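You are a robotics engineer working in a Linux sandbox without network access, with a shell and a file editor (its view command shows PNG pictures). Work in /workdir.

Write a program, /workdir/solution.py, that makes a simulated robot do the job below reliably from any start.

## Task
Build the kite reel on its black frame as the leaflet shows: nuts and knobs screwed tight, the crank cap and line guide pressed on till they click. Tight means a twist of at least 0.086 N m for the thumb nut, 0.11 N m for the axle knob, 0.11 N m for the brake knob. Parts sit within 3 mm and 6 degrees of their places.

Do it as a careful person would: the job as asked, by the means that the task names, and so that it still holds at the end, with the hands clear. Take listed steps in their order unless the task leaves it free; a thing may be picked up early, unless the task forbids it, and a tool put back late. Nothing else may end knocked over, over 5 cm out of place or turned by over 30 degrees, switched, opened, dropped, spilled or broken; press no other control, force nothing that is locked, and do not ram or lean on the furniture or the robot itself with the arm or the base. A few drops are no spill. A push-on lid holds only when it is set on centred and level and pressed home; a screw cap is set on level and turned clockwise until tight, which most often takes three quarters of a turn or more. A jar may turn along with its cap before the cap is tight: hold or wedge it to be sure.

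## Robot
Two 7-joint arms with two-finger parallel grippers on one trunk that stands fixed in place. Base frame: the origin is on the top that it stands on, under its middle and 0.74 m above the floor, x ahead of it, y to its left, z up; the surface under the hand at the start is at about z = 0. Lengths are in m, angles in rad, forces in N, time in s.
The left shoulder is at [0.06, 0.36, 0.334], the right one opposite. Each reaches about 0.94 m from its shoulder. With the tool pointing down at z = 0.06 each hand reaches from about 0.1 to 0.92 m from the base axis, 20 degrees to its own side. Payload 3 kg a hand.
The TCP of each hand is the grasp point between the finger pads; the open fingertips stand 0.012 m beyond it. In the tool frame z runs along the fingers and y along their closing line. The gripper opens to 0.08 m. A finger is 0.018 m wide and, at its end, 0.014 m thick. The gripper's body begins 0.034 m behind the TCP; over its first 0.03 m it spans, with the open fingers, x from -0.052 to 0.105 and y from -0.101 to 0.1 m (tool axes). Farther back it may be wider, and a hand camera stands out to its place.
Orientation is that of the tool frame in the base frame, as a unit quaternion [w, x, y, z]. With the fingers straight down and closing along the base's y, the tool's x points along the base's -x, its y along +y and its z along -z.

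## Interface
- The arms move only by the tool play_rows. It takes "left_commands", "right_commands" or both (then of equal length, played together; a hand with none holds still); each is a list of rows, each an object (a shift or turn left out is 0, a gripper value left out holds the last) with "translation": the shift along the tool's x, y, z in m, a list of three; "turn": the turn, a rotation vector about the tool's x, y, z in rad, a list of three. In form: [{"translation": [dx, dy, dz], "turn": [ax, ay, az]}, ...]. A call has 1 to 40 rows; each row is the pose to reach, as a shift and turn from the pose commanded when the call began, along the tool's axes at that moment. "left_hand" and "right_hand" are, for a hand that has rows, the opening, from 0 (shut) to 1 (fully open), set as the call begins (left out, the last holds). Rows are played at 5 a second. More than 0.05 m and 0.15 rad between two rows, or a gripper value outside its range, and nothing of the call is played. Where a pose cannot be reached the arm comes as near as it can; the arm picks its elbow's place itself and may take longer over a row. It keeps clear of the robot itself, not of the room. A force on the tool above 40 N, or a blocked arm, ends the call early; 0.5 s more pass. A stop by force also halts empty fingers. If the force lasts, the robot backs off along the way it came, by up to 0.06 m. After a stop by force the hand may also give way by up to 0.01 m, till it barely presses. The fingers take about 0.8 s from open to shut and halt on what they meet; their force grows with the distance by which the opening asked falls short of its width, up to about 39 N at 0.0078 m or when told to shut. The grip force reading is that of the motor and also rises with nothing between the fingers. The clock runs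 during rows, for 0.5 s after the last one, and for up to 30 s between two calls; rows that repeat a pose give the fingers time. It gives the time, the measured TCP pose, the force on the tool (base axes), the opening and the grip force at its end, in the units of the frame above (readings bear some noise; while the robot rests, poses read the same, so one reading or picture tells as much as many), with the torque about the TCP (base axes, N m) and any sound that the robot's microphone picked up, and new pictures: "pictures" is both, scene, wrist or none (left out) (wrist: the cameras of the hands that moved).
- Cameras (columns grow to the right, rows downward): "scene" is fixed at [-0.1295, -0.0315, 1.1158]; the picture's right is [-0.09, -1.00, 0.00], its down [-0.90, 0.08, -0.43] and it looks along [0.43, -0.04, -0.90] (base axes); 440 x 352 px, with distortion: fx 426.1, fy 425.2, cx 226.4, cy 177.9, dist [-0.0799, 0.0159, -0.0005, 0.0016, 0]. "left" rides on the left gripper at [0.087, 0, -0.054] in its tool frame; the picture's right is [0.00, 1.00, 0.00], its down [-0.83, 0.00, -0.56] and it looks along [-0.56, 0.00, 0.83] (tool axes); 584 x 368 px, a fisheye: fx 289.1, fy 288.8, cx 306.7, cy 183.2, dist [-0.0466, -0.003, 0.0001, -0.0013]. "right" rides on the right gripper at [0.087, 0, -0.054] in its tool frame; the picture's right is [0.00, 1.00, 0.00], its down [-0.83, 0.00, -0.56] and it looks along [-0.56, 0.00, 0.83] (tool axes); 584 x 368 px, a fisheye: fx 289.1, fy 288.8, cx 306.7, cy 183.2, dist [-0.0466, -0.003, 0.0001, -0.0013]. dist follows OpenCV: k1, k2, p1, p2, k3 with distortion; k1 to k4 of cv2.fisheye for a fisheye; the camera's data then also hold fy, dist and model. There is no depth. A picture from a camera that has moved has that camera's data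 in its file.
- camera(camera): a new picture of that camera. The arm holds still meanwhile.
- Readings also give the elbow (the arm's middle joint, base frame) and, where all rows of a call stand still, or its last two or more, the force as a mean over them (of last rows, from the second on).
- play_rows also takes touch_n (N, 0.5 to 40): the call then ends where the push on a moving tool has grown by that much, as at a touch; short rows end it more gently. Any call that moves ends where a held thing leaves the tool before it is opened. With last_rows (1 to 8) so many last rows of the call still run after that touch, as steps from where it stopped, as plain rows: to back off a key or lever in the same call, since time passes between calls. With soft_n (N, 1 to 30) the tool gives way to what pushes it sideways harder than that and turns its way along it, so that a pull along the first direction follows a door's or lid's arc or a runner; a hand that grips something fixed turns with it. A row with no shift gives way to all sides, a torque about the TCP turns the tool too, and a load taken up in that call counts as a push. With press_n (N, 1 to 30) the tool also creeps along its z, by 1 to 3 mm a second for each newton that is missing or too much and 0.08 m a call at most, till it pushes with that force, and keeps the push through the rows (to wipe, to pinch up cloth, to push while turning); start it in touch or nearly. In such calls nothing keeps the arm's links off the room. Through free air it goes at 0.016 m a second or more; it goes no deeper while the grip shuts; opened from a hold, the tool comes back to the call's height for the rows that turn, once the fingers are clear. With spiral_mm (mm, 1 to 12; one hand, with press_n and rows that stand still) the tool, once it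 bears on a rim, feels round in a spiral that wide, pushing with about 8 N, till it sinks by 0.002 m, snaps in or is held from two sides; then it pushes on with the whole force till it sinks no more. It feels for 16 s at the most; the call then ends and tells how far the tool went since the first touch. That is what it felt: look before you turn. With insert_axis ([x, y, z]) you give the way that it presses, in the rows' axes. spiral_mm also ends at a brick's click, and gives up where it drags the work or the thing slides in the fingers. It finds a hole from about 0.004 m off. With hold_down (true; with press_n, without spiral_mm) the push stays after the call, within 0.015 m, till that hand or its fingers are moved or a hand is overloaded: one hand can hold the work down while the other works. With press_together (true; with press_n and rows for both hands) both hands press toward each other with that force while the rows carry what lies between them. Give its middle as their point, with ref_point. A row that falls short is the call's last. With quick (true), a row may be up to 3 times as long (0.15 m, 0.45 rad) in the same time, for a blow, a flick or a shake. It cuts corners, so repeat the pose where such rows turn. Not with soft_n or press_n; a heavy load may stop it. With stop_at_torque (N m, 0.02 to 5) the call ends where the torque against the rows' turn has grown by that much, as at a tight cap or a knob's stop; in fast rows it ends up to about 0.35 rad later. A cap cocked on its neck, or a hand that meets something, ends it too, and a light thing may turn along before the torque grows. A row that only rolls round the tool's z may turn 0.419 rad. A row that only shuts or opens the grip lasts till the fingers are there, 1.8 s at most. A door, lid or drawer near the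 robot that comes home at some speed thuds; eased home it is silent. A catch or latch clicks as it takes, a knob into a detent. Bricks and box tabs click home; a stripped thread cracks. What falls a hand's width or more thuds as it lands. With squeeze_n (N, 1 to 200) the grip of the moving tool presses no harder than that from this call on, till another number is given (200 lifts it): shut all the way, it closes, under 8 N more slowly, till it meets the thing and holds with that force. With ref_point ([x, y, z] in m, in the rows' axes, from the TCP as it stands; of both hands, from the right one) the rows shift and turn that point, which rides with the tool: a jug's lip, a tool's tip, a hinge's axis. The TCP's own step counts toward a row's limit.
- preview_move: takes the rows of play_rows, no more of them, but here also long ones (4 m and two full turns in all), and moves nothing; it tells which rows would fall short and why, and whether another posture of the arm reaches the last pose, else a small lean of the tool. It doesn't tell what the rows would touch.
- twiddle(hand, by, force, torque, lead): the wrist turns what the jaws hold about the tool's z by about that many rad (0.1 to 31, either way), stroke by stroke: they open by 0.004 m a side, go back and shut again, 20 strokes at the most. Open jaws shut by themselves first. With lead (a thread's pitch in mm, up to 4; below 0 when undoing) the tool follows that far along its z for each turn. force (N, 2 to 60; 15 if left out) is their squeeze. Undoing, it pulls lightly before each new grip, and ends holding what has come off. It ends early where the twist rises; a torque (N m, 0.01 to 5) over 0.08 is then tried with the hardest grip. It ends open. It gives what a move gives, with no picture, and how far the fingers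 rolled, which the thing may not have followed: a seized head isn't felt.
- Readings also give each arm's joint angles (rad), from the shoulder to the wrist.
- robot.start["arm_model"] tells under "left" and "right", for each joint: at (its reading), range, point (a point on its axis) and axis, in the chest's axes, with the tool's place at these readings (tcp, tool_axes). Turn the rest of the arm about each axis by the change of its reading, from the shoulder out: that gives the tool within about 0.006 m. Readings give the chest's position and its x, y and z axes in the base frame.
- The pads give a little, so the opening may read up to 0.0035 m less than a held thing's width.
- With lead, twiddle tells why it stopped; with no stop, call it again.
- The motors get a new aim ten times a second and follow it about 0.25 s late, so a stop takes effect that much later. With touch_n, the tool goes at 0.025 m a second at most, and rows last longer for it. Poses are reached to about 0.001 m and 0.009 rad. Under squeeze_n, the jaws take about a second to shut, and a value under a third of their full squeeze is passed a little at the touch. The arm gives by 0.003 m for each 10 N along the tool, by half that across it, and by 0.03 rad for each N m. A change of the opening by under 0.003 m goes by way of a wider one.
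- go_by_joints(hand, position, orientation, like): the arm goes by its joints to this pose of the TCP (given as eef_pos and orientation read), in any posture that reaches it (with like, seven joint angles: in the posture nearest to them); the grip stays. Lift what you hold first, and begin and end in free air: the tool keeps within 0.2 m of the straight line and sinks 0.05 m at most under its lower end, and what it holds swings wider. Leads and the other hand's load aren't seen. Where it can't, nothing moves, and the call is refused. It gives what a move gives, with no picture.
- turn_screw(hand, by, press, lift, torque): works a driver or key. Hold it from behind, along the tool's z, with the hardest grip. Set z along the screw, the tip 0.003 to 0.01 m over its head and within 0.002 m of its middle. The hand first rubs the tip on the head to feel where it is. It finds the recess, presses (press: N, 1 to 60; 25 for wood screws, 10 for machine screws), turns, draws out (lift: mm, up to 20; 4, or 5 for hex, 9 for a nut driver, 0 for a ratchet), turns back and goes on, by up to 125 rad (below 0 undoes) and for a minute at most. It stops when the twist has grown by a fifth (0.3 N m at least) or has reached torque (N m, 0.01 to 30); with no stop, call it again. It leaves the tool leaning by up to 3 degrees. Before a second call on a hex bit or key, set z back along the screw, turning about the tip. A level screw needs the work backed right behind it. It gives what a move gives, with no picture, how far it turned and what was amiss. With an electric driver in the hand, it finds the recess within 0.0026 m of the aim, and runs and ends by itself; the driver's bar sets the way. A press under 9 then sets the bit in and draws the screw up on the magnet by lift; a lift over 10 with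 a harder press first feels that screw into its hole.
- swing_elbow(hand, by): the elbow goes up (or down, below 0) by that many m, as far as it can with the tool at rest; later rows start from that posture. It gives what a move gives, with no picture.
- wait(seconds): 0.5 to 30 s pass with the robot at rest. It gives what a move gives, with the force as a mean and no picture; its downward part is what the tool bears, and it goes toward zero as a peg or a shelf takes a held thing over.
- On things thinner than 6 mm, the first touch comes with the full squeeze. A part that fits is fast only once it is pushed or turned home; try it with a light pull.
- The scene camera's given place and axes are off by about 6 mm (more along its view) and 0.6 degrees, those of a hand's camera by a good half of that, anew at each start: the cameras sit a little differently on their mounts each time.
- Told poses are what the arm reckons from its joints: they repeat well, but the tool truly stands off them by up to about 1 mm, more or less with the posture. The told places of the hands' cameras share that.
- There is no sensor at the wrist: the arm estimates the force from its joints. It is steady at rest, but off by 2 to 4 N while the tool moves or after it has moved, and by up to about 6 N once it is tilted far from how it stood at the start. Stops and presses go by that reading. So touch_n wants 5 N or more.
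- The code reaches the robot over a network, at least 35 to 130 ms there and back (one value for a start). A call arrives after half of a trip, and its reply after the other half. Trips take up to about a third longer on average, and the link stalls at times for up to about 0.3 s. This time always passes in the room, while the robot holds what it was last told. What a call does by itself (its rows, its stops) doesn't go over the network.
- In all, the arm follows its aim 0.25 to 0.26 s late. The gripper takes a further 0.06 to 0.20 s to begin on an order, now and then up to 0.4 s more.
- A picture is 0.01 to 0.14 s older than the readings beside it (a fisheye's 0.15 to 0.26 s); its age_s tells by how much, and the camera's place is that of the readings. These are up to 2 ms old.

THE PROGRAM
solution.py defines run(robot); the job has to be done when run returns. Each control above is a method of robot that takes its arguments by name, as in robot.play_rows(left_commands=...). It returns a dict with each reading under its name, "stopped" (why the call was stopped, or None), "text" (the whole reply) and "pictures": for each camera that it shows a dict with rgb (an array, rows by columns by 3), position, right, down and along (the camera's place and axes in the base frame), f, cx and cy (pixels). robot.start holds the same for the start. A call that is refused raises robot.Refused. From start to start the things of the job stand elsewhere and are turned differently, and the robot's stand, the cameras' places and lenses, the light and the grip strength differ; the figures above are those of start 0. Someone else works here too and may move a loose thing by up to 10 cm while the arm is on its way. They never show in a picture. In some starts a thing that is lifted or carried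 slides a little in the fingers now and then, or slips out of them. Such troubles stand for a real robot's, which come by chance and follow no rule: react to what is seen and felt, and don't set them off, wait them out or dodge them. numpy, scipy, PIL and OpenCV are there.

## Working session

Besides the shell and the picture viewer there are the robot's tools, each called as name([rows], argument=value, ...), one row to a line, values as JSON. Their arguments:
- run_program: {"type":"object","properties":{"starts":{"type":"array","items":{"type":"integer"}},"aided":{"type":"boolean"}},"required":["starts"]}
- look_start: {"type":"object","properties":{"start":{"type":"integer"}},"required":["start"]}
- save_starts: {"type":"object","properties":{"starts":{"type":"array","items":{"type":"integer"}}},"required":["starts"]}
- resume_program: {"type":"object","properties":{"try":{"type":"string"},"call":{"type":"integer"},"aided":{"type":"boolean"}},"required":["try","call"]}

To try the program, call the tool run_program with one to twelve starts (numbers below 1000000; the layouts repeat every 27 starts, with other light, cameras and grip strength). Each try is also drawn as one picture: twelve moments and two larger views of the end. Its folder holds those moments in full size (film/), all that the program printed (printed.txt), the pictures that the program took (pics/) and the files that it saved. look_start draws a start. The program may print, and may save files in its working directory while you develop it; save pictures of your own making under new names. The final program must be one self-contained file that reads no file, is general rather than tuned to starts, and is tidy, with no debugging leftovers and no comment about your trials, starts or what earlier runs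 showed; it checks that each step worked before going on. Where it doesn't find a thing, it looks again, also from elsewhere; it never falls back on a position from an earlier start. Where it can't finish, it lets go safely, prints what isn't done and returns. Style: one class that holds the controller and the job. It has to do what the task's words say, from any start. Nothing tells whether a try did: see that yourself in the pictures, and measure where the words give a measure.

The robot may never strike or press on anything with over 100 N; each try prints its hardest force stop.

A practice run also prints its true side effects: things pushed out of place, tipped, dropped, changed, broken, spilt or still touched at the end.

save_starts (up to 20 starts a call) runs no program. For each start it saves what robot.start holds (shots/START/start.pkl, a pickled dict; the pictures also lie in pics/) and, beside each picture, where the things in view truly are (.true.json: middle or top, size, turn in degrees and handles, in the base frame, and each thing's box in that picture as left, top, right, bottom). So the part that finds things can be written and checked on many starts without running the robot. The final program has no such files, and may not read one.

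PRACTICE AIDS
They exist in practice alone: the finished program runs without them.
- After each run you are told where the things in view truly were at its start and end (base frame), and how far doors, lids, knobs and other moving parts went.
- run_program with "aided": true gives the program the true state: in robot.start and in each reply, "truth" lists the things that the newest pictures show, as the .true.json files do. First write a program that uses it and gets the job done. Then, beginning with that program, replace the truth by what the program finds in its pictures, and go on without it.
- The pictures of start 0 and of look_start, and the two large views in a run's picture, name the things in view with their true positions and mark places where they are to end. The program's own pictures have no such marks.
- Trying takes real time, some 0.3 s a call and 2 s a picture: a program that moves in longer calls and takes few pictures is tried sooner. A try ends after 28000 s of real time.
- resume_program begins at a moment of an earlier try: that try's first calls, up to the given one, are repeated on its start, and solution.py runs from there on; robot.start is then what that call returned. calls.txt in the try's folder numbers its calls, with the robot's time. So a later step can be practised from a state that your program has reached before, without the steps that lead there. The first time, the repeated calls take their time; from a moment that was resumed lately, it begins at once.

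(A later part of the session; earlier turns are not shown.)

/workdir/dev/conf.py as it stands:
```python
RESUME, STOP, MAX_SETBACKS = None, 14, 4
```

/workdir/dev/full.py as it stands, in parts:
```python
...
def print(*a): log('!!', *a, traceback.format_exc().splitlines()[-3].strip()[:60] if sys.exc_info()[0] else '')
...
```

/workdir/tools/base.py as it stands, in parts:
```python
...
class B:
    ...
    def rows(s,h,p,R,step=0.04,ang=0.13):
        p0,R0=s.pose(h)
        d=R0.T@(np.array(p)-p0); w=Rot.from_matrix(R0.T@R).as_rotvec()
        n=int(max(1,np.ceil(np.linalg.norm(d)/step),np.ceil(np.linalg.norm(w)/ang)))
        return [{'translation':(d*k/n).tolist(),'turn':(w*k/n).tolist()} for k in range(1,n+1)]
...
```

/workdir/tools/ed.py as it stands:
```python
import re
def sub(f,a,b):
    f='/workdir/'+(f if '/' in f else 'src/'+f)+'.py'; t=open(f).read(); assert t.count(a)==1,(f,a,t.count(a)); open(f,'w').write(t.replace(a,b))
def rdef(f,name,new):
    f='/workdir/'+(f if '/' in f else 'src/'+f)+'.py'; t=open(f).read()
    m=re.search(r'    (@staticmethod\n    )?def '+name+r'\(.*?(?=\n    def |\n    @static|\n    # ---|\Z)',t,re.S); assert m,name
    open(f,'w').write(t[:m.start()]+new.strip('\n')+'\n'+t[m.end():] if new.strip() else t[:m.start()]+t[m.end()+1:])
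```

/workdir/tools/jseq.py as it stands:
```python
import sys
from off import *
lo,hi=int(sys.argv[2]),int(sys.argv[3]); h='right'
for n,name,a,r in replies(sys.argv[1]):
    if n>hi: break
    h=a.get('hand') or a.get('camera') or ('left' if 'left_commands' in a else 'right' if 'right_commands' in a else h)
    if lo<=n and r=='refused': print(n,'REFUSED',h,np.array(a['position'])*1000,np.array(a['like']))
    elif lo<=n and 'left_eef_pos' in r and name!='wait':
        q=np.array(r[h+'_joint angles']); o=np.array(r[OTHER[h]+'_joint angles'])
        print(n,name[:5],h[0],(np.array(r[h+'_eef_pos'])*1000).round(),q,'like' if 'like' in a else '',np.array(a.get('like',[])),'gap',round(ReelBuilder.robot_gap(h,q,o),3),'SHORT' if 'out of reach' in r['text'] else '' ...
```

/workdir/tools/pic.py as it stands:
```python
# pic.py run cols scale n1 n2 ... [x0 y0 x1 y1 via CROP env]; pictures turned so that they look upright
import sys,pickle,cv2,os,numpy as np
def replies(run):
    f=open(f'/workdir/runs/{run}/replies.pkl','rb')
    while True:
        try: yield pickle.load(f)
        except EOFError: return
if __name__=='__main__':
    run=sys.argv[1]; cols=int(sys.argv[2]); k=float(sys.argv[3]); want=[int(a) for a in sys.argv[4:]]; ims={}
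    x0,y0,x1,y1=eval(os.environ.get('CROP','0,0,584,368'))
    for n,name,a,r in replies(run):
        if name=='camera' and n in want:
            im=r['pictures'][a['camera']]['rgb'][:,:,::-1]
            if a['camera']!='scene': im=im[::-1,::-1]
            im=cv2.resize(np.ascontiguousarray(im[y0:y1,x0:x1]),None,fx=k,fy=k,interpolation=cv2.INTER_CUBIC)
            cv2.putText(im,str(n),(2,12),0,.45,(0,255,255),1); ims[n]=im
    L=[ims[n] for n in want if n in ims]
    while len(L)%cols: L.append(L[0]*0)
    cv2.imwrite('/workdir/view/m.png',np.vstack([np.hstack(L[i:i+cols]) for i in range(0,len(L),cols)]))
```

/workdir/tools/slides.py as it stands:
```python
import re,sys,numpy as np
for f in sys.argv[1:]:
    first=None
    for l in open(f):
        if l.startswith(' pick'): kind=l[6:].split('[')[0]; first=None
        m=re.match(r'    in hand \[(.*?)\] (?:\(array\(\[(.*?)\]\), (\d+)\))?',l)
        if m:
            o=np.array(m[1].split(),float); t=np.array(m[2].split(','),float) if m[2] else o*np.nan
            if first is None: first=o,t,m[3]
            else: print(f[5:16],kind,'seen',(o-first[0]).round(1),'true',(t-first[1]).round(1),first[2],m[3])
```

```bash
cd /workdir
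for s in 0 15 24 11; do echo "=== $s"; grep -E '^(!!| put| search|   REFUSED|  twists)' runs/028_start$s/log.txt | cut -c1-290 | head -40; done
```

```text
=== 0
 put aside #134 t198 r164
 put aside #165 t240 r196
 put aside #202 t291 r228
!! Trying again: the left arm finds no way to its goal. File "solution.py", line 1060, in approach
!! Trying again: the bearing slipped out of the fingers. File "solution.py", line 1132, in check_grip
 search bearing #569 t726 r565
 put aside #647 t867 r667
  twists [-0.06, -0.02, 0.08, 0.09, 0.05, 0.09, 0.14, -0.11, -0.09, 0.02, 0.03, 0.03, 0.05, -0.03, 0.03, 0.04, 0.05, -0.16, -0.02, 0.18, -0.12, 0.01, 0.09, 0.0, 0.02, -0.14, -0.03, 0.18, -0.01, 0.06, 0.06, -0.01, 0.14, 0.05, 0.06, 0.06, 0.08, 0.23, 0.02, 0.13, 0.12, 0.14, 0.18] #946 t1322 
  twists [0.12, -0.03, 0.05, -0.01, -0.03, 0.07, 0.0, 0.03, -0.03, 0.03, -0.06, -0.07, 0.09, -0.08, -0.03, 0.04, 0.0, 0.01, -0.01, -0.04, -0.04, -0.02, 0.05, -0.09, -0.1, -0.13, 0.01, 0.32, 0.02, -0.03, 0.13, -0.08, 0.09, 0.26, 0.2] #1124 t1599 r1528
!! Trying again: the thumb nut slid in the fingers. File "solution.py", line 1135, in check_grip
 put aside #1180 t1669 r1583
  twists [0.01, 0.01, 0.03, -0.2, -0.08, -0.06, -0.01, -0.09, 0.01, -0.03, -0.02, 0.08, 0.01, -0.03, 0.01, 0.01, 0.12, -0.03, 0.03, 0.14, -0.15] #1336 t1902 r1881
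!! Trying again: the axle knob slid in the fingers. File "solution.py", line 1135, in check_grip
 put aside #1389 t1966 r1927
  twists [0.15, -0.01, 0.04, 0.06, -0.09, -0.05, 0.01, -0.02, -0.11, -0.05, 0.05, -0.07, 0.13, 0.04, 0.04, 0.16, 0.09, -0.03, 0.17, 0.2] #1518 t2221 r2314
!! Trying again: the crank cap does not click. File "solution.py", line 1266, in press_home
 put aside #1649 t2376 r2538
!! Trying again: the crank cap slid in the fingers. File "solution.py", line 1135, in check_grip
 put aside #1710 t2454 r2613
!! Trying again: the crank cap does not click. File "solution.py", line 1266, in press_home
 put aside #1774 t2543 r2760
!! Trying again: the crank cap does not click. File "solution.py", line 1266, in press_home
 put aside #1841 t2630 r2885
!! Trying again: the pin is not where it should be. File "solution.py", line 1085, in measure_post
=== 15
 put aside #131 t188 r152
  twists [0.01, 0.0, 0.0, -0.05, -0.01, -0.04, -0.01, 0.0, 0.0, 0.0, 0.01, -0.03, 0.0, 0.02, 0.01, -0.05, 0.01, -0.01, -0.02, 0.02, 0.0, -0.02, 0.01, -0.01, 0.01, -0.01, 0.01, 0.09, 0.1, 0.06, 0.13, 0.09, 0.1, 0.09, 0.15, 0.09, 0.17, 0.24] #727 t937 r953
  twists [-0.02, 0.01, 0.01, 0.08, 0.03, -0.02, 0.08, -0.07, -0.09, -0.1, 0.05, -0.07, -0.05, -0.01, -0.04, 0.0, 0.04, -0.08, 0.08, -0.03, -0.07, 0.02, -0.01, 0.0, -0.09, 0.0, -0.04, 0.1, 0.26, 0.08, 0.02, -0.01, 0.04, 0.06, -0.07, -0.02, 0.02, 0.17, 0.17] #933 t1241 r1290
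  twists [0.0, 0.03, -0.01, 0.0, -0.01, -0.01, -0.01, 0.02, 0.0, -0.02, 0.02, 0.03, -0.02, 0.01, 0.03, -0.01, -0.02, 0.0, -0.06, 0.0, 0.0, -0.02, 0.03, -0.01, -0.01, 0.03, -0.03, 0.09, 0.14, 0.08, 0.11, 0.16, 0.12, 0.07, 0.16, 0.12, 0.14, 0.1, 0.09, 0.19, 0.12, 0.14, 0.2] #1146 t1555 r1678
  twists [-0.05, -0.02, 0.02, 0.01, -0.01, -0.01, -0.12, 0.0, 0.04, -0.06, -0.02, 0.07, 0.03, 0.05, 0.03, 0.21, 0.14, 0.11, 0.21, 0.34] #1291 t1802 r1984
!! Trying again: the crank cap slid in the fingers. File "solution.py", line 1135, in check_grip
 put aside #1412 t1940 r2107
!! Trying again: the brake knob slid in the fingers. File "solution.py", line 1135, in check_grip
 put aside #1592 t2140 r2325
!! Trying again: the brake knob slid in the fingers. File "solution.py", line 1135, in check_grip
 put aside #1643 t2208 r2389
  twists [0.03, 0.05, -0.01, 0.01, -0.02, 0.03, 0.01, -0.02, 0.01, 0.0, 0.15, 0.05, 0.18, 0.18] #1768 t2413 r2697
=== 24
 put aside #133 t195 r160
  twists [0.07, -0.02, 0.0, -0.03, 0.01, 0.02, -0.03, 0.01, 0.02, 0.01, -0.03, 0.08, 0.02, 0.02, 0.01, 0.02, 0.02, 0.04, -0.05, 0.04, 0.04, 0.0, 0.04, 0.01, 0.0, 0.01, -0.04, 0.03, 0.1, 0.08, 0.01, 0.05, 0.06, 0.08, 0.05, 0.07, 0.16, 0.13] #739 t990 r1008
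  twists [0.04, -0.01, -0.08, 0.14, 0.03, 0.08, 0.0, -0.01, 0.0, 0.07, -0.05, -0.04, 0.0, -0.04, -0.02, 0.04, -0.02, -0.12, 0.02, -0.05, -0.08, 0.16, -0.04, 0.0, 0.04, 0.02, -0.1, 0.17, 0.0, 0.08, 0.06, 0.12, -0.02, 0.07, -0.03, -0.01, 0.01, -0.04, 0.01, 0.0, 0.08, 0.15, 0.21] #948 t1317 r
  twists [0.01, 0.0, 0.02, -0.02, 0.03, 0.03, -0.04, 0.04, 0.05, -0.01, -0.03, 0.0, 0.02, -0.01, 0.0, -0.01, -0.01, 0.0, -0.02, 0.05, 0.02, 0.06, -0.01, -0.04, 0.07, -0.01, 0.03, 0.13, 0.03, 0.08, 0.02, 0.01, 0.12, 0.1, 0.03, 0.05, 0.12, 0.11, 0.09, 0.12, 0.11, 0.16, 0.22] #1172 t1653 r176
  twists [0.03, 0.01, -0.01, -0.04, -0.03, -0.05, -0.04, -0.06, 0.03, 0.0, -0.02, 0.25, 0.03, 0.09, 0.1, 0.15, 0.09, 0.17, 0.08, 0.21, 0.23] #1315 t1917 r2105
!! Trying again: the crank cap slid in the fingers. File "solution.py", line 1135, in check_grip
 put aside #1441 t2072 r2263
!! Trying again: the brake knob slid in the fingers. File "solution.py", line 1135, in check_grip
 put aside #1593 t2268 r2463
  twists [0.07, -0.02, -0.07, 0.0, 0.05, -0.09, -0.02, 0.06, 0.01, -0.05, 0.18, 0.0, 0.12, 0.13, 0.05, 0.02, 0.17, 0.12, 0.23, 0.13, 0.15] #1734 t2535 r2885
!! Trying again: the brake knob does not get tight. File "solution.py", line 1317, in screw_tight
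  twists [0.06, 0.07, 0.05, 0.08, 0.03, 0.03, 0.09, 0.15, 0.05, 0.13, 0.17, -0.02, 0.02, 0.17, 0.03, 0.18, 0.19] #1802 t2696 r3178
=== 11
 put aside #136 t205 r171
!! Trying again: the bearing slid in the fingers. File "solution.py", line 1135, in check_grip
 put aside #301 t404 r323
   REFUSED go_by_joints it found no way there; nothing moved
   REFUSED go_by_joints it found no way there; nothing moved
   REFUSED go_by_joints it found no way there; nothing moved
   REFUSED go_by_joints it found no way there; nothing moved
!! Trying again: the left arm finds no way to its goal. File "solution.py", line 1060, in approach
   REFUSED go_by_joints it found no way there; nothing moved
   REFUSED go_by_joints it found no way there; nothing moved
   REFUSED go_by_joints it found no way there; nothing moved
   REFUSED go_by_joints it found no way there; nothing moved
!! Trying again: the left arm finds no way to its goal. File "solution.py", line 1060, in approach
 put aside #558 t742 r602
   REFUSED go_by_joints it found no way there; nothing moved
   REFUSED go_by_joints it found no way there; nothing moved
   REFUSED go_by_joints it found no way there; nothing moved
   REFUSED go_by_joints it found no way there; nothing moved
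  twists [-0.03, -0.06, 0.01, -0.04, 0.07, -0.04, -0.01, -0.01, 0.05, 0.02, -0.02, 0.02, -0.03, 0.02, -0.02, 0.0, -0.02, 0.0, 0.08, 0.0, 0.03, 0.03, 0.0, 0.09, 0.13, -0.01, 0.0, 0.24, 0.05, 0.11, 0.18, -0.02, 0.1, -0.04, -0.04, 0.0, 0.05, -0.01, 0.1, 0.19, 0.09, 0.05, 0.22, 0.1, 0.03, 0.05
  twists [0.05, 0.01, -0.1, -0.01, 0.0, 0.02, 0.06, -0.01, -0.05, -0.03, -0.02, 0.0, 0.02, 0.06, 0.11, -0.02, -0.01, 0.02, -0.03, -0.01, 0.0, 0.03, 0.03, -0.02, -0.03, -0.01, 0.01, 0.07, 0.17, 0.15] #1057 t1478 r1433
!! Trying again: the left hand was stopped on its way. File "solution.py", line 1056, in reach
!! Trying again: the left hand was stopped on its way. File "solution.py", line 1056, in reach
!! Trying again: the left hand was stopped on its way. File "solution.py", line 1056, in reach
!! Trying again: the left arm finds no way to its goal. File "solution.py", line 1060, in approach
 put aside #1158 t1656 r1601
  twists [0.01, -0.07, -0.06, -0.04, 0.0, -0.02, 0.04, 0.03, 0.0, -0.03, 0.02, -0.06, -0.02, 0.04, -0.1, -0.03, 0.07, -0.03, 0.01, -0.01, 0.0, 0.01, 0.03, 0.01, 0.0, -0.1, -0.05, 0.0, 0.01, 0.16, 0.1, 0.11, 0.1, 0.0, 0.12, -0.07, 0.17, 0.08, 0.22, 0.1, 0.19, 0.2] #1361 t1995 r2081
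   REFUSED go_by_joints it found no way there; nothing moved
   REFUSED go_by_joints it found no way there; nothing moved
   REFUSED go_by_joints it found no way there; nothing moved
   REFUSED go_by_joints it found no way there; nothing moved
!! Trying again: the left arm finds no way to its goal. File "solution.py", line 1060, in approach
   REFUSED go_by_joints it found no way there; nothing moved
   REFUSED go_by_joints it found no way there; nothing moved
   REFUSED go_by_joints it found no way there; nothing moved
   REFUSED go_by_joints it found no way there; nothing moved
   REFUSED go_by_joints it found no way there; nothing moved
!! Trying again: the left arm finds no way to its goal. File "solution.py", line 1060, in approach
 put aside #1404 t2060 r2141
!! Trying again: the axle knob is no longer where it was. File "solution.py", line 1150, in pick
   REFUSED go_by_joints it found no way there; nothing moved
```

```bash
cd /workdir; grep -m1 -A48 '== step 11' runs/028_start0/log.txt | grep -v '  fit ' | cut -c1-270
```

```text
== step 11 crank cap #1583 t2294 r2395
  reel left [335.11 -60.54] 177.6 [([0.336, -0.06, 0.052], -182.0), ([0.335, -0.06, 0.083], -182.0)] #1588 t2298 r2403
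  post pin [ 1.13 -0.86 -0.17  0.  ] #1603 t2322 r2424
 pick crank cap [224.12 157.07  -0.     0.  ] right yaw 15 lean 0.0 open 0.03 #1603 t2322 r2424
   #1623 play_rows {'touch_n': 10} [224.7 155.   15.6] F [2.1, -0.4, 0.1] T [0.23, 0.24, 0.2] w 0.0302 
    in hand [-0.7  -0.55 14.91] (array([0.69, 0.19, 9.6 ]), 0)
  held [224.58 155.33   0.     0.  ] ([0.224, 0.155, 0.006], 74.0) offset [ 0.06  0.   14.91] seen [-0.7  -0.55 14.91] w 0.0148 #1628 t2350 r2452
    in hand [-0.32 -0.76 14.92] (array([ 0.24, -0.46,  9.1 ]), 0)
   #1635 play_rows {'touch_n': 6} [279.2 -58.2 119.2] F [1.7, -0.7, 1.0] T [0.19, 0.31, -0.01] w 0.0148 stopped in row 5 (right hand): TOUCH
  lower to 97.3 foot 104.3
   #1636 play_rows {'press_n': 10, 'spiral_mm': 2} [277.6 -58.  105.8] F [2.7, -0.5, 0.8] T [0.16, 0.32, 0.08] w 0.0148 the right tool went since the first touch: [-0.0006, 0.0008, -0.0117] | stopped in row 2 (right hand): it sank and bears again, or is held from two si
   #1638 play_rows {'touch_n': 6} [277.9 -58.1 112.5] F [2.3, -0.3, -2.0] T [0.19, 0.3, -0.1] w 0.0148 
  lower to 97.3 foot 97.6
   #1640 play_rows {'touch_n': 10} [278.3 -58.  107.7] F [4.3, -0.6, 0.1] T [0.22, 0.28, 0.11] w 0.0148 
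  lower to 92.8 foot 92.8
   #1642 play_rows {'touch_n': 14} [277.7 -58.1 107.8] F [5.2, -0.5, -0.6] T [0.17, 0.27, 0.02] w 0.0148 
  lower to 92.8 foot 92.9
   #1644 play_rows {'touch_n': 19} [278.2 -57.9 107.2] F [3.9, 0.3, -0.8] T [0.01, 0.26, 0.06] w 0.0148 
  lower to 92.8 foot 92.3
   #1646 play_rows {'touch_n': 25} [278.3 -57.9 108.2] F [3.2, 0.2, -1.0] T [0.02, 0.25, -0.02] w 0.0148 
  lower to 92.8 foot 93.3
   #1648 play_rows {'touch_n': 32} [278.3 -57.9 108.2] F [3.4, 0.1, -1.1] T [0.03, 0.26, -0.03] w 0.0148 
  lower to 92.8 foot 93.3
!! Trying again: the crank cap does not click. File "solution.py", line 1266, in press_home
 put aside #1649 t2376 r2538
   #1656 play_rows {'touch_n': 6} [179.9 -40.   16.3] F [3.5, 0.5, -1.0] T [0.11, 0.29, 0.1] w 0.0148 stopped in row 7 (right hand): TOUCH
  lower to -4.0 foot 1.4
== step 11 crank cap #1659 t2390 r2553
  reel right [336.14 -61.06] 176.4 [([0.336, -0.06, 0.052], -184.0), ([0.336, -0.06, 0.083], -183.0)] #1663 t2394 r2559
  post pin [-1.25  1.01  0.01  0.  ] #1679 t2421 r2582
 pick crank cap [ 180.    -40.      0.   -264.84] left yaw 15 lean 0.0 open 0.03 #1679 t2421 r2582
   #1700 play_rows {'touch_n': 10} [178.1 -40.4  15.1] F [0.1, -1.0, 3.6] T [0.14, 0.01, 0.01] w 0.0299 
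    in hand [-0.74 -0.07 15.32] (array([ 0.29, -0.63,  9.2 ]), 0)
  held [ 178.25  -40.53   -0.   -264.84] ([0.178, -0.041, 0.006], 61.0) offset [-0.05  0.   15.32] seen [-0.74 -0.07 15.32] w 0.0151 #1705 t2449 r2607
    in hand [ 0.85 -0.15 15.32] (array([-0.3 , -0.42, 10.3 ]), 2)
!! Trying again: the crank cap slid in the fingers. File "solution.py", line 1135, in check_grip
 put aside #1710 t2454 r2613
   #1716 play_rows {'touch_n': 6} [179.9 -40.5  16.7] F [2.1, -2.1, 3.9] T [0.22, 0.26, 0.07] w 0.0151 stopped in row 7 (left hand): TOUCH
  lower to -4.0 foot 1.4
```

```bash
cd /workdir; for s in 0 15 24 11; do echo "== $s"; grep -E '^  (fitted (thumb|axle|brake)|twists|reel)' runs/028_start$s/log.txt | sed -E 's/twists \[.*\] #/twists #/' | cut -c1-150 | tail -n +3 | head -22; done; python3 tools/slides.py runs/028*/log.txt | awk '{print}' | cut -c10-100 | grep -E '(seen \[ ?-?[1-9]|seen \[[^]]* -?[1-9]\.|true \[[^]]*[2-9]\.)'
```

```text
== 0
  reel left [335.48 -59.8 ] 180.6 [([0.336, -0.06, 0.052], -179.0), ([0.335, -0.059, 0.083], -179.0)] #741 t992 r820
  fitted thumb nut [316.4  -95.13  69.34] ([0.316, -0.095, 0.077], [0.069, 0.086], -22.0, 0) #805 t1066 r874
  twists #946 t1322 r1215
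  fitted thumb nut [313.35 -93.73  64.5 ] ([0.313, -0.094, 0.072], [0.064, 0.081], -56.0, 0) #956 t1330 r1220
  reel left [335.43 -60.41] 175.9 [([0.336, -0.061, 0.052], -184.0), ([0.335, -0.06, 0.083], -184.0)] #961 t1337 r1225
  fitted thumb nut [375.1  -63.76  69.13] ([0.375, -0.064, 0.077], [0.069, 0.086], 4.0, 0) #1011 t1391 r1265
  twists #1124 t1599 r1528
  fitted thumb nut [373.9  -64.73  64.69] ([0.375, -0.065, 0.072], [0.064, 0.081], -27.0, 0) #1134 t1607 r1534
  reel left [334.52 -59.49] 172.0 [([0.335, -0.059, 0.052], -188.0), ([0.334, -0.059, 0.083], -188.0)] #1139 t1612 r1539
  reel right [335.22 -60.04] 172.0 [([0.335, -0.059, 0.052], -188.0), ([0.334, -0.059, 0.083], -188.0)] #1194 t1692 r1606
  fitted thumb nut [319.53 -22.1   69.57] ([0.32, -0.022, 0.077], [0.069, 0.086], -79.0, 0) #1261 t1768 r1657
  twists #1336 t1902 r1881
  fitted thumb nut [318.81 -22.5   65.47] ([0.319, -0.022, 0.073], [0.065, 0.082], -85.0, 0) #1346 t1911 r1889
  fitted axle knob [334.47 -59.73  83.92] ([0.335, -0.06, 0.094], [0.084, 0.104], 165.0, 0) #1451 t2043 r1985
  twists #1518 t2221 r2314
  fitted axle knob [335.32 -59.6   78.9 ] ([0.335, -0.06, 0.088], [0.078, 0.098], 164.0, 0) #1528 t2230 r2324
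  reel left [334.26 -60.44] 177.1 [([0.335, -0.06, 0.052], -183.0), ([0.334, -0.06, 0.083], -182.0)] #1533 t2236 r2332
  reel left [335.11 -60.54] 177.6 [([0.336, -0.06, 0.052], -182.0), ([0.335, -0.06, 0.083], -182.0)] #1588 t2298 r2403
  reel right [336.14 -61.06] 176.4 [([0.336, -0.06, 0.052], -184.0), ([0.336, -0.06, 0.083], -183.0)] #1663 t2394 r2559
  reel left [335.9  -60.28] 176.4 [([0.336, -0.06, 0.052], -184.0), ([0.336, -0.06, 0.083], -183.0)] #1723 t2473 r2633
  reel left [335.14 -61.24] 175.2 [([0.335, -0.06, 0.06], -186.0), ([0.335, -0.061, 0.091], -185.0)] #1788 t2562 r2784
  reel left [332.83 -62.25] 179.2 [([0.327, -0.06, 0.06], -180.0), ([0.32, -0.062, 0.09], -180.0)] #1855 t2648 r2905
== 15
  reel right [333.87  40.15] 181.1 [([0.335, 0.04, 0.052], -179.0), ([0.335, 0.04, 0.083], -179.0)] #541 t653 r594
  fitted thumb nut [316.22   5.16  69.5 ] ([0.316, 0.005, 0.077], [0.069, 0.086], 64.0, 0) #601 t727 r642
  twists #727 t937 r953
  fitted thumb nut [312.67   7.81  65.24] ([0.313, 0.007, 0.072], [0.064, 0.081], 37.0, 0) #737 t945 r958
  reel left [335.01  40.18] 175.0 [([0.336, 0.04, 0.052], -185.0), ([0.335, 0.04, 0.083], -186.0)] #742 t951 r963
  fitted thumb nut [373.64  38.    68.48] ([0.375, 0.038, 0.077], [0.068, 0.086], -135.0, 0) #804 t1025 r1011
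  twists #933 t1241 r1290
  fitted thumb nut [373.1   37.1   64.28] ([0.374, 0.037, 0.072], [0.064, 0.081], -171.0, 0) #943 t1249 r1295
  reel right [333.59  41.52] 173.8 [([0.335, 0.041, 0.052], -186.0), ([0.334, 0.041, 0.083], -187.0)] #948 t1253 r1299
  fitted thumb nut [319.09  77.6   69.88] ([0.319, 0.077, 0.077], [0.069, 0.086], 149.0, 0) #1011 t1323 r1341
  twists #1146 t1555 r1678
  fitted thumb nut [321.78  79.9   62.91] ([0.323, 0.077, 0.072], [0.064, 0.081], 113.0, 0) #1156 t1563 r1683
  fitted axle knob [335.14  40.95  84.61] ([0.335, 0.04, 0.094], [0.084, 0.104], -18.0, 0) #1219 t1628 r1736
  twists #1291 t1802 r1984
  fitted axle knob [334.68  41.31  79.08] ([0.335, 0.04, 0.088], [0.078, 0.098], -18.0, 0) #1301 t1809 r1989
  reel left [334.92  40.87] 176.4 [([0.335, 0.041, 0.052], -184.0), ([0.335, 0.041, 0.083], -184.0)] #1306 t1814 r1994
  reel left [334.81  40.8 ] 176.5 [([0.336, 0.04, 0.052], -183.0), ([0.335, 0.04, 0.083], -184.0)] #1363 t1879 r2067
  reel right [334.15  40.72] 176.7 [([0.335, 0.04, 0.083], -184.0)] #1425 t1956 r2126
  reel right [334.95  40.89] 175.3 [([0.336, 0.04, 0.083], -185.0)] #1487 t2018 r2195
  reel left [335.57  40.76] 178.4 [([0.335, 0.04, 0.083], -182.0)] #1523 t2062 r2242
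  reel left [335.47  40.67] 179.6 [([0.336, 0.04, 0.083], -181.0)] #1548 t2090 r2270
  fitted brake knob [335.23 -45.29  72.27] ([0.335, -0.046, 0.083], [0.072, 0.094], -26.0, 0) #1714 t2291 r2481
== 24
  reel right [334.05 -59.07] 178.9 [([0.335, -0.059, 0.052], -181.0), ([0.335, -0.059, 0.083], -181.0)] #546 t671 r590
  fitted thumb nut [315.   -92.67  69.72] ([0.315, -0.093, 0.077], [0.069, 0.086], -167.0, 0) #617 t767 r690
  twists #739 t990 r1008
  fitted thumb nut [310.47 -91.87  64.03] ([0.311, -0.092, 0.072], [0.064, 0.081], 123.0, 0) #749 t998 r1013
  reel left [335.5  -60.65] 171.4 [([0.336, -0.061, 0.052], -189.0), ([0.336, -0.061, 0.083], -190.0)] #754 t1005 r1018
  fitted thumb nut [374.16 -65.88  68.34] ([0.375, -0.066, 0.077], [0.069, 0.086], -12.0, 0) #807 t1068 r1058
  twists #948 t1317 r1355
  fitted thumb nut [372.24 -67.06  64.31] ([0.374, -0.067, 0.072], [0.064, 0.081], -52.0, 0) #958 t1326 r1361
  reel right [333.63 -58.87] 167.7 [([0.335, -0.059, 0.052], -192.0), ([0.334, -0.059, 0.083], -193.0)] #963 t1329 r1365
  fitted thumb nut [322.11 -20.57  70.29] ([0.323, -0.021, 0.077], [0.069, 0.086], 132.0, 0) #1031 t1404 r1414
  twists #1172 t1653 r1769
  fitted thumb nut [325.73 -21.59  64.37] ([0.326, -0.022, 0.072], [0.064, 0.081], 94.0, 0) #1182 t1662 r1775
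  fitted axle knob [334.4  -59.28  84.31] ([0.335, -0.06, 0.094], [0.084, 0.104], -48.0, 0) #1240 t1725 r1840
  twists #1315 t1917 r2105
  fitted axle knob [335.13 -58.91  79.32] ([0.335, -0.06, 0.088], [0.078, 0.098], -47.0, 0) #1325 t1925 r2112
  reel left [334.43 -59.99] 172.4 [([0.334, -0.06, 0.052], -188.0), ([0.334, -0.06, 0.083], -189.0)] #1330 t1931 r2120
  reel right [334.32 -59.8 ] 172.1 [([0.335, -0.06, 0.052], -188.0), ([0.335, -0.06, 0.083], -189.0)] #1403 t2024 r2214
  reel right [334.27 -59.8 ] 172.1 [([0.335, -0.06, 0.052], -188.0), ([0.335, -0.06, 0.083], -189.0)] #1454 t2090 r2282
  reel left [335.22 -60.2 ] 173.0 [([0.335, -0.06, 0.052], -187.0), ([0.335, -0.06, 0.083], -188.0)] #1515 t2163 r2363
  reel right [334.31 -60.08] 180.6 [([0.335, -0.06, 0.052], -179.0), ([0.335, -0.06, 0.083], -180.0)] #1544 t2201 r2406
  fitted brake knob [ 334.74 -145.47   72.1 ] ([0.335, -0.146, 0.083], [0.072, 0.094], 72.0, 0) #1660 t2341 r2542
  twists #1734 t2535 r2885
== 11
  reel left [334.12 -60.36] 179.6 [([0.334, -0.06, 0.052], 60.0), ([0.334, -0.06, 0.083], -180.0)] #663 t876 r717
  fitted thumb nut [316.06 -96.91  69.5 ] ([0.316, -0.097, 0.077], [0.069, 0.086], 73.0, 0) #723 t943 r765
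  twists #890 t1230 r1158
  fitted thumb nut [313.4  -94.16  64.67] ([0.313, -0.094, 0.072], [0.064, 0.081], 38.0, 0) #900 t1238 r1164
  reel left [335.12 -60.93] 175.8 [([0.336, -0.061, 0.052], 56.0), ([0.335, -0.06, 0.083], -185.0)] #905 t1244 r1169
  fitted thumb nut [374.97 -63.8   69.78] ([0.375, -0.063, 0.077], [0.069, 0.086], -97.0, 0) #959 t1308 r1211
  twists #1057 t1478 r1433
  fitted thumb nut [374.03 -65.88  65.57] ([0.375, -0.065, 0.072], [0.064, 0.081], -122.0, 0) #1067 t1486 r1440
  reel left [334.85 -59.67] 171.3 [([0.335, -0.059, 0.052], 51.0), ([0.335, -0.059, 0.083], -190.0)] #1072 t1490 r1445
  reel left [334.88 -59.83] 171.4 [([0.335, -0.059, 0.052], 51.0), ([0.335, -0.059, 0.083], -190.0)] #1089 t1518 r1466
  reel left [334.81 -59.88] 171.5 [([0.335, -0.059, 0.052], 51.0), ([0.335, -0.059, 0.083], -190.0)] #1104 t1545 r1492
  reel left [334.87 -59.91] 171.5 [([0.335, -0.059, 0.052], 51.0), ([0.335, -0.059, 0.083], -190.0)] #1119 t1575 r1523
  reel left [334.96 -59.94] 171.3 [([0.335, -0.059, 0.052], 51.0), ([0.335, -0.059, 0.083], -190.0)] #1128 t1603 r1554
  fitted thumb nut [320.15 -22.82  70.54] ([0.32, -0.023, 0.077], [0.069, 0.086], -120.0, 0) #1225 t1764 r1702
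  twists #1361 t1995 r2081
  fitted thumb nut [323.89 -22.61  65.22] ([0.324, -0.022, 0.072], [0.064, 0.081], -154.0, 0) #1371 t2003 r2087
  fitted axle knob [334.95 -60.48  85.36] ([0.335, -0.061, 0.094], [0.084, 0.104], -138.0, 0) #1501 t2174 r2260
  twists #1571 t2357 r2567
  fitted axle knob [335.17 -59.88  79.68] ([0.335, -0.06, 0.088], [0.078, 0.098], -138.0, 0) #1583 t2369 r2580
  twists #1603 t2414 r2644
  fitted axle knob [335.21 -59.43  79.68] ([0.335, -0.06, 0.088], [0.078, 0.098], -138.0, 0) #1613 t2422 r2652
  reel left [334.31 -60.4 ] 176.0 [([0.335, -0.06, 0.052], 56.0), ([0.334, -0.06, 0.083], -185.0)] #1618 t2429 r2660
0/ crank flange  seen [-1.7 -1.   0. ] true [ 0.3  0.3 -0.5] 0 0
0/ thumb nut  seen [1.5 1.  0. ] true [-1.2  0.  -0.2] 0 0
0/ axle knob  seen [1.3 1.  0. ] true [-0.6  0.3  0.1] 0 0
0/ crank cap  seen [ 1.6 -0.1  0. ] true [-0.6  0.2  1.1] 0 2
0/ crank cap  seen [1.  0.4 0. ] true [1.  0.  0.3] 0 0
11 bearing  seen [-0.3 -1.6  0. ] true [-0.4  0.6  0. ] 0 0
11 bearing  seen [ 1.  -0.2  0. ] true [-0.3 -0.1  1.1] 0 0
11 crank flange  seen [1.5 1.4 0. ] true [-0.8  0.5  0. ] 0 0
11 brake knob  seen [ 1.6 -0.4  0. ] true [ 0.5  0.6 -0.4] 0 0
11 line guide  seen [-0.8  1.4  0. ] true [ 0.4 -0.3 -0.3] 0 0
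15 bearing  seen [0.7 1.2 0. ] true [ 0.4 -0.2  0.3] 0 0
15 thumb nut  seen [ 0.6 -1.   0. ] true [1.2 0.6 0.4] 0 0
15 thumb nut  seen [ 1.4 -0.4  0. ] true [ 0.2  0.5 -0.1] 0 0
15 crank cap  seen [ 1.9 -1.3  0. ] true [0.5 0.1 0.3] 0 0
15 brake knob  seen [1.8 0.2 0. ] true [-0.2 -0.1  0. ] 0 0
15 brake knob  seen [-3.   0.3  0. ] true [ 0.9 -0.2  0.4] 0 0
24 studded flange  seen [ 0.6 -1.1  0. ] true [-0.5 -0.2  0.7] 0 0
24 crank flange  seen [ 0.1 -1.1  0. ] true [-0.  -0.5 -0.1] 0 0
24 axle knob  seen [ 1.2 -0.4  0. ] true [0.4 0.3 0.4] 0 0
24 crank cap  seen [ 1.3 -1.   0. ] true [ 0.2 -0.4 -0.3] 0 0
24 brake knob  seen [ 1.7 -0.5  0. ] true [ 0.6 -0.3  0.2] 0 0
24 brake knob  seen [1.3 0.4 0. ] true [-0.4 -0.4 -0. ] 0 0
```

```bash
cd /workdir; for f in $(grep -l -E 'curve|slow' runs/0[12]*/log.txt); do echo "== $f"; grep -E '^(==|  n |   curve|   slow|   rest)' $f | cut -c1-230 | head -24; done | head -90
```

```text
== runs/023_start27/log.txt
== step 0 spacer call 68 t 96.3 Wed Dec 23 19:33:23 2026
== step 1 studded flange call 136 t 188.7 Wed Dec 23 19:34:18 2026
== step 2 bearing call 184 t 250.5 Wed Dec 23 19:34:54 2026
== step 6 thumb nut call 244 t 332.9 Wed Dec 23 19:35:57 2026
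  n 19 108 509.2 [0.7, -1.0, 0.4] [([0.316, -0.097, 0.073], [0.065, 0.082], -172.0)]
   slow 0 0.1 0.07 rolled 1.5
   slow 1 0.04 0.03 rolled 1.5
   slow 2 0.05 0.0 rolled 1.5
   slow 3 0.08 0.03 rolled 1.5
   slow 4 0.01 0.07 rolled 0.16
   rest [0.05, 0.06, 0.04, 0.03, 0.02]
  n 4 166 564.8 [0.5, -1.0, 1.4] [([0.315, -0.097, 0.072], [0.064, 0.081], -172.0)]
  n 0.49 187 577.3 [-0.6, -0.3, 1.3] [([0.315, -0.096, 0.072], [0.064, 0.081], 159.0)]
  n 0.97 201 585.3 [-1.0, -0.1, 2.2] [([0.316, -0.096, 0.072], [0.064, 0.081], 132.0)]
  n 1.43 216 593.5 [-6.2, 4.6, 4.5] [([0.315, -0.095, 0.072], [0.064, 0.081], 107.0)]
   curve 0.03 [0.07, 0.06, 0.09, 0.05, 0.04, 0.08, 0.12, -0.02, -0.02, 0.11, 0.05, 0.08, 0.02, -0.03, -0.08, 0.05, 0.1, -0.04, 0.03, 0.21, 0.2, 0.2, 0.37, 0.35]
  n 0.48 235 609.2 [-9.8, -0.2, 7.1] [([0.315, -0.092, 0.073], [0.063, 0.083], 101.0)]
  n 0.96 251 617.4 [-16.2, -16.4, 17.4] [([0.32, -0.093, 0.075], [0.066, 0.084], 111.0)]
  n 1.46 261 626.0 [-1.2, -0.7, 1.1] [([0.336, -0.1, 0.072], [0.064, 0.081], 143.0)]
   curve -0.06 [0.14, 0.1, 0.16, 0.21, 0.32, 0.32, 0.42, 0.34, 0.48, 0.41, 0.38, 0.37, 0.32, 0.09, 0.24, 0.29, -0.04, 0.12, 0.08, -0.11, 0.09, 0.0, 0.02, 0.0]
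  n 0.98 282 640.4 [-1.5, -4.0, 2.7] [([0.329, -0.098, 0.073], [0.064, 0.081], 131.0)]
  n 1.46 298 648.6 [-0.7, -0.7, 1.1] [([0.33, -0.099, 0.072], [0.064, 0.081], 134.0)]
  n 1.93 314 656.6 [-0.2, -1.1, 1.3] [([0.335, -0.1, 0.072], [0.064, 0.081], 140.0)]
   curve 0.03 [0.01, -0.12, -0.06, -0.02, 0.01, -0.01, 0.05, 0.01, 0.04, 0.09, 0.07, 0.0, 0.02, 0.07, -0.06, -0.01, 0.05, 0.06, -0.09, 0.08, 0.01, 0.01, 0.02, 0.08]
== runs/024_start27/log.txt
== step 9 axle knob call 67 t 94.7 Wed Dec 23 19:44:57 2026
  n 22 104 280.1 [-0.4, -1.3, 0.4] [([0.335, -0.06, 0.089], [0.079, 0.099], -14.0)]
   slow 0 -0.01 0.14 rolled 0.38
   rest [0.13, 0.14, 0.11, 0.11, 0.1]
  n 0 115 292.2 [-0.1, -1.1, 0.3] [([0.335, -0.06, 0.089], [0.079, 0.099], -36.0)]
  n 0.32 129 305.1 [0.2, -0.6, 1.4] [([0.335, -0.06, 0.089], [0.079, 0.099], -54.0)]
   curve 0.12 [0.19, 0.21, 0.16, -0.01, 0.06, 0.06, 0.02, -0.04]
```

```bash
cd /workdir/tools; cat > tz.py <<'E'
import sys
from pic import replies
import numpy as np
np.set_printoptions(precision=2,suppress=True,linewidth=200)
lo,hi=int(sys.argv[2]),int(sys.argv[3]); rows=[];prev=None;pend=None
for n,name,a,r in replies(sys.argv[1]):
    if n>hi: break
    if n<lo or name!='play_rows' or r=='refused': continue
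    h='left' if 'left_commands' in a else 'right'
    if pend: rows.append(pend+[r[h+'_ft_torque'][2]]); pend=None
    if 'squeeze_n' in a and a['squeeze_n']<100 and prev: pend=[a['squeeze_n'],r[h+'_finger_force'],r[h+'_grip_width']*1000,*(np.array(r[h+'_ft_force'])-prev[h+'_ft_force']),prev[h+'_ft_torque'][2],r[h+'_ft_torque'][2]]
    prev=r
R=np.array(rows)
for k,nm in enumerate(['sq','ff','w','dFx','dFy','dFz','back','load','open']): print(nm.ljust(4),' '.join((f'{v*100:3.0f}' if k>5 else f'{v:3.0f}' if k!=2 else f'{(v%10)*10:3.0f}') for v in R[:,k]))
E
python3 tz.py 028_start15 601 727; echo; python3 tz.py 028_start15 804 933; echo; python3 tz.py 028_start0 805 946; echo; python3 tz.py 028_start24 1240 1315; echo; python3 tz.py 028_start24 1660 1734
```

```text
sq    18  18  18  18  18  18  18  18  18  18  18  18  18  18  18  18  18  18  18  18  18  18  18  18  18  18  18  18  18  18  18  18  18  18  18  18  19  19
ff    16  16  16  16  16  16  17  17  16  17  16  16  17  16  17  16  17  17  16  16  16  17  16  17  17  16  16  16  17  17  17  16  16  16  17  17  21  21
w     80  83  83  83  83  80  77  77  77  80  83  80  83  77  80  80  83  83  83  80  80  80  80  77  83  83  80  80  86  86  86  86  86  86  86  86  83  83
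dFx    0  -0  -1  -1   2  -1   0  -0  -2   1  -0   0  -0  -1  -2   0   0  -0  -0  -0   2   1   1   1  -1   0   0  -1  -3  -2  -3  -2  -3  -4  -3  -4  -4  -5
dFy    0  -2  -2   1   1  -0   1  -1  -1  -1  -1   1  -1   2   0   0   1   0  -1   1  -0   1   0  -0   0   0   2   0   2  -1   2   2   1   1   1   2   2   1
dFz    1  -0  -0   1   1  -1   1   1   0  -1   1   1   1   1   1   2   0  -0  -0   0   1  -0   1  -0   0   0   1  -1  -2   1   2   2   1   0   1   0   2   2
back   7   6   3  11   5   6  13   0   1  -2   6  14   8   0  14   0   3  17   1  -1   6   7   9  -4  -5   1  16  21  11  18   6  -8   4  11  18  10  11   8
load   7   9   9   5   0  -6   1  12  16  24  13  14   5  19  11  13   8  10  -2   7  16   9   4   1   9   5   7  12  22  20  21  17  10  13  21  21  18  28
open   6   9   9  10   1  -2   2  12  16  24  12  17   5  17  10  18   7  11   0   5  16  11   3   2   8   6   6   3  12  14   8   8   0   4   6  12   1   4

sq    18  18  18  18  18  18  18  18  18  18  18  18  18  18  18  18  18  18  18  18  18  18  18  18  18  18  18  18  18  18  18  18  18  18  18  19  20  21  21
ff    17  17  17  16  17  16  17  17  16  17  16  16  16  16  17  17  16  16  16  16  16  16  17  16  16  16  17  16  15  17  16  16  16  16  16  21  20  21  21
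w     83  80  80  80  83  83  83  80  80  80  80  83  83  83  80  80  80  83  83  83  83  80  80  80  83  83  80  83  80  80  80  83  83  83  83  83  83  83  83
dFx   -0  -3   1   0  -0   1  -1  -0   1  -1   4   1  -1  -0   2   4   0   0   2   2   2   1   1   4  -1   2   1  -1   4  -0  -0   0   0   0   0   1   3   0   3
dFy   -0   2  -1   0   1  -1   0  -2  -0   2   2  -1  -0  -2   1   0   1   0   0  -0  -2   0   1  -1  -0  -0   2  -2  -3  -2  -1  -1   1  -1  -0  -1  -3  -3  -3
dFz   -1  -0   0   3  -2  -1   1   0   1  -0  -2   2  -0  -0   2   0  -0  -2   2   2  -1  -0  -0  -1   3  -1   3  -2   3  -2   1  -1  -1   2   0  -1  -3  -0   0
back  -2   4   3   6   2   4   8  -2  -2   8  10  -1   2   4   0   5   3   3   4   6   6  10   9  10  -5   2   1  12  -3   9   7  13  -9  -1   8   2  -1  -8  -3
load  10   4   2  15  11   5  12   5  -6 -10   7   0  -3   9   0  13  10   7   4   4   0   5  10   3  -2   6  -1  18  23  13   3   3   9  11  15   2   2  15  15
open  12   3   1   7   8   7   4  12   3   0   2   7   2  10   4  13   6  15  -4   7   7   3  11   3   7   6   3   8  -3   5   1   4   5   5  22   4   0  -2  -2

sq    18  18  18  18  18  18  18  18  18  18  18  18  18  18  18  18  18  18  18  18  18  18  18  18  18  18  18  18  18  18  18  18  18  18  18  19  20  21  21  22  22  23  23
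ff    15  15  15  19  16  15  15  19  18  15  15  19  15  19  15  19  15  15  19  19  15  15  15  16  19  15  15  15  16  18  18  15  18  18  15  19  19  20  19  21  21  23  21
w     84  84  84  80  80  80  84  80  80  84  80  76  80  80  84  84  84  84  80  80  80  84  84  84  80  84  84  80  80  84  84  84  84  84  84  84  84  84  84  84  84  84  84
dFx    0   1   2  -2   2   0  -0  -0   2  -0   3  -2  -0   0   0   0  -1  -0   0  -2  -0  -2  -1  -1  -2   1  -3   0   1  -2  -0  -2  -1  -2  -2  -3  -2  -1  -1  -0  -4  -4  -3
dFy   -0   2  -0   0   0   1   1  -1   2  -1  -1   2   2  -1  -0  -1   0  -2   1   1  -1   0  -3   1   1   1   0   0  -0   2   1   1   1   1   2   3   0  -2   1  -0   3   4   2
dFz   -0  -1  -1  -1  -1   2   1  -0  -2  -0   1  -2  -0   1  -0   0  -2   1   2  -2   0  -2   1   0  -1   0  -2   2  -1  -1   3  -1   0   1   0   3  -2   0   2  -1   1   2  -0
back  -2  -5  -1  -3  -2 -11   7  -1 -13  -6  -5   5  -4  -6  -2 -10  -4  -2   4 -10 -14 -13 -10  -5   6  -9 -18   0   3   5   2 -15   1  -2  -1  -5 -13 -18   2  -2 -11 -10  13
load -13   6  -2   4   1  -3  11   7   6  -8  -1   1  -8  -8  -4   4  -1  -8  -3   8 -10  -2   3  -6  10 -15   3   6   1  15  -3   7  13   2  -1  11  11  15   3  10  16  14  18
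open  -7   8 -10  -5  -4 -12  -3  18  15 -10  -4  -2 -13  -5  -7   0  -6   8  -1 -10   2  -3  -6  -6   8  -1   6 -12   2   9  -9   8  -1  -3  -7   5   3  -8   1  -3   4   0   0

sq    14  14  14  14  14  14  14  14  14  14  14  14  14  15  16  17  17  18  18  19  19
ff    11  12  12  12  12  12  11  11  13  11  15  15  15  14  15  17  16  19  18  20  19
w     95  95  92  88  88  92  92  95  95  95  95  95  92  95  95  95  95  95  92  92  92
dFx    3  -1  -2   3   1  -0   1   1   1   1  -0  -3   0   0  -1   4  -1  -2  -2  -0  -0
dFy    2  -4  -1   1  -3   1  -0  -2  -0   0   2  -0   1   0  -2   1   1   2  -0  -0  -1
dFz   -1   1   0  -2  -0  -1   2  -0   2   2  -0   2   0  -2   0  -3   3   2   0  -0  -2
back -17  -5  -6   2  -5 -13   3  -2 -18  -8  -3 -12   4 -21  -6  -3  -7  -7   2  -7 -16
load  -7  -5 -15  -8   2 -14 -12 -12  -5  -2   0   0  -3   0   7  -8  -4  15   4  21  28
open -10  -6 -14  -4   5  -9  -8  -6  -8  -2   2 -25  -6  -9  -3 -23 -13  -2  -4   0   5

sq    17  17  17  17  17  17  17  17  17  17  17  17  18  19  20  21  22  22  23  23  24
ff    16  16  16  14  16  15  16  15  16  16  16  18  17  18  18  18  22  18  22  22  22
w     34  34  30  30  30  30  30  34  34  34  30  30  30  30  30  30  30  30  30  30  30
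dFx   -1   1  -1  -1   0  -0   2  -0  -2   1   2  -2   2   1  -3  -1  -2   3  -0   0  -1
dFy    1  -0  -0  -0  -2  -1   0   0  -1   1   3  -1  -0  -5  -3  -1  -3  -2   0  -1  -0
dFz    0  -1  -2   2   1  -1  -0   2  -2  -0  -1  -2   1  -0   2  -3   1  -2   2  -1   2
back   4  -6 -24  -8  -9  -4 -19  -6  -2   0   0 -17 -13   2 -18 -12   2  -1 -11  -8  -6
load  -8 -17 -15 -13  10 -12 -12  11  -3  -3   4 -12  -4  -7  -9 -14  10  -3   0  12   8
open -15 -15  -8 -13   5  -3 -10   5  -4   2 -14 -12 -16 -20 -14 -16  -7 -15 -23  -1  -7
```

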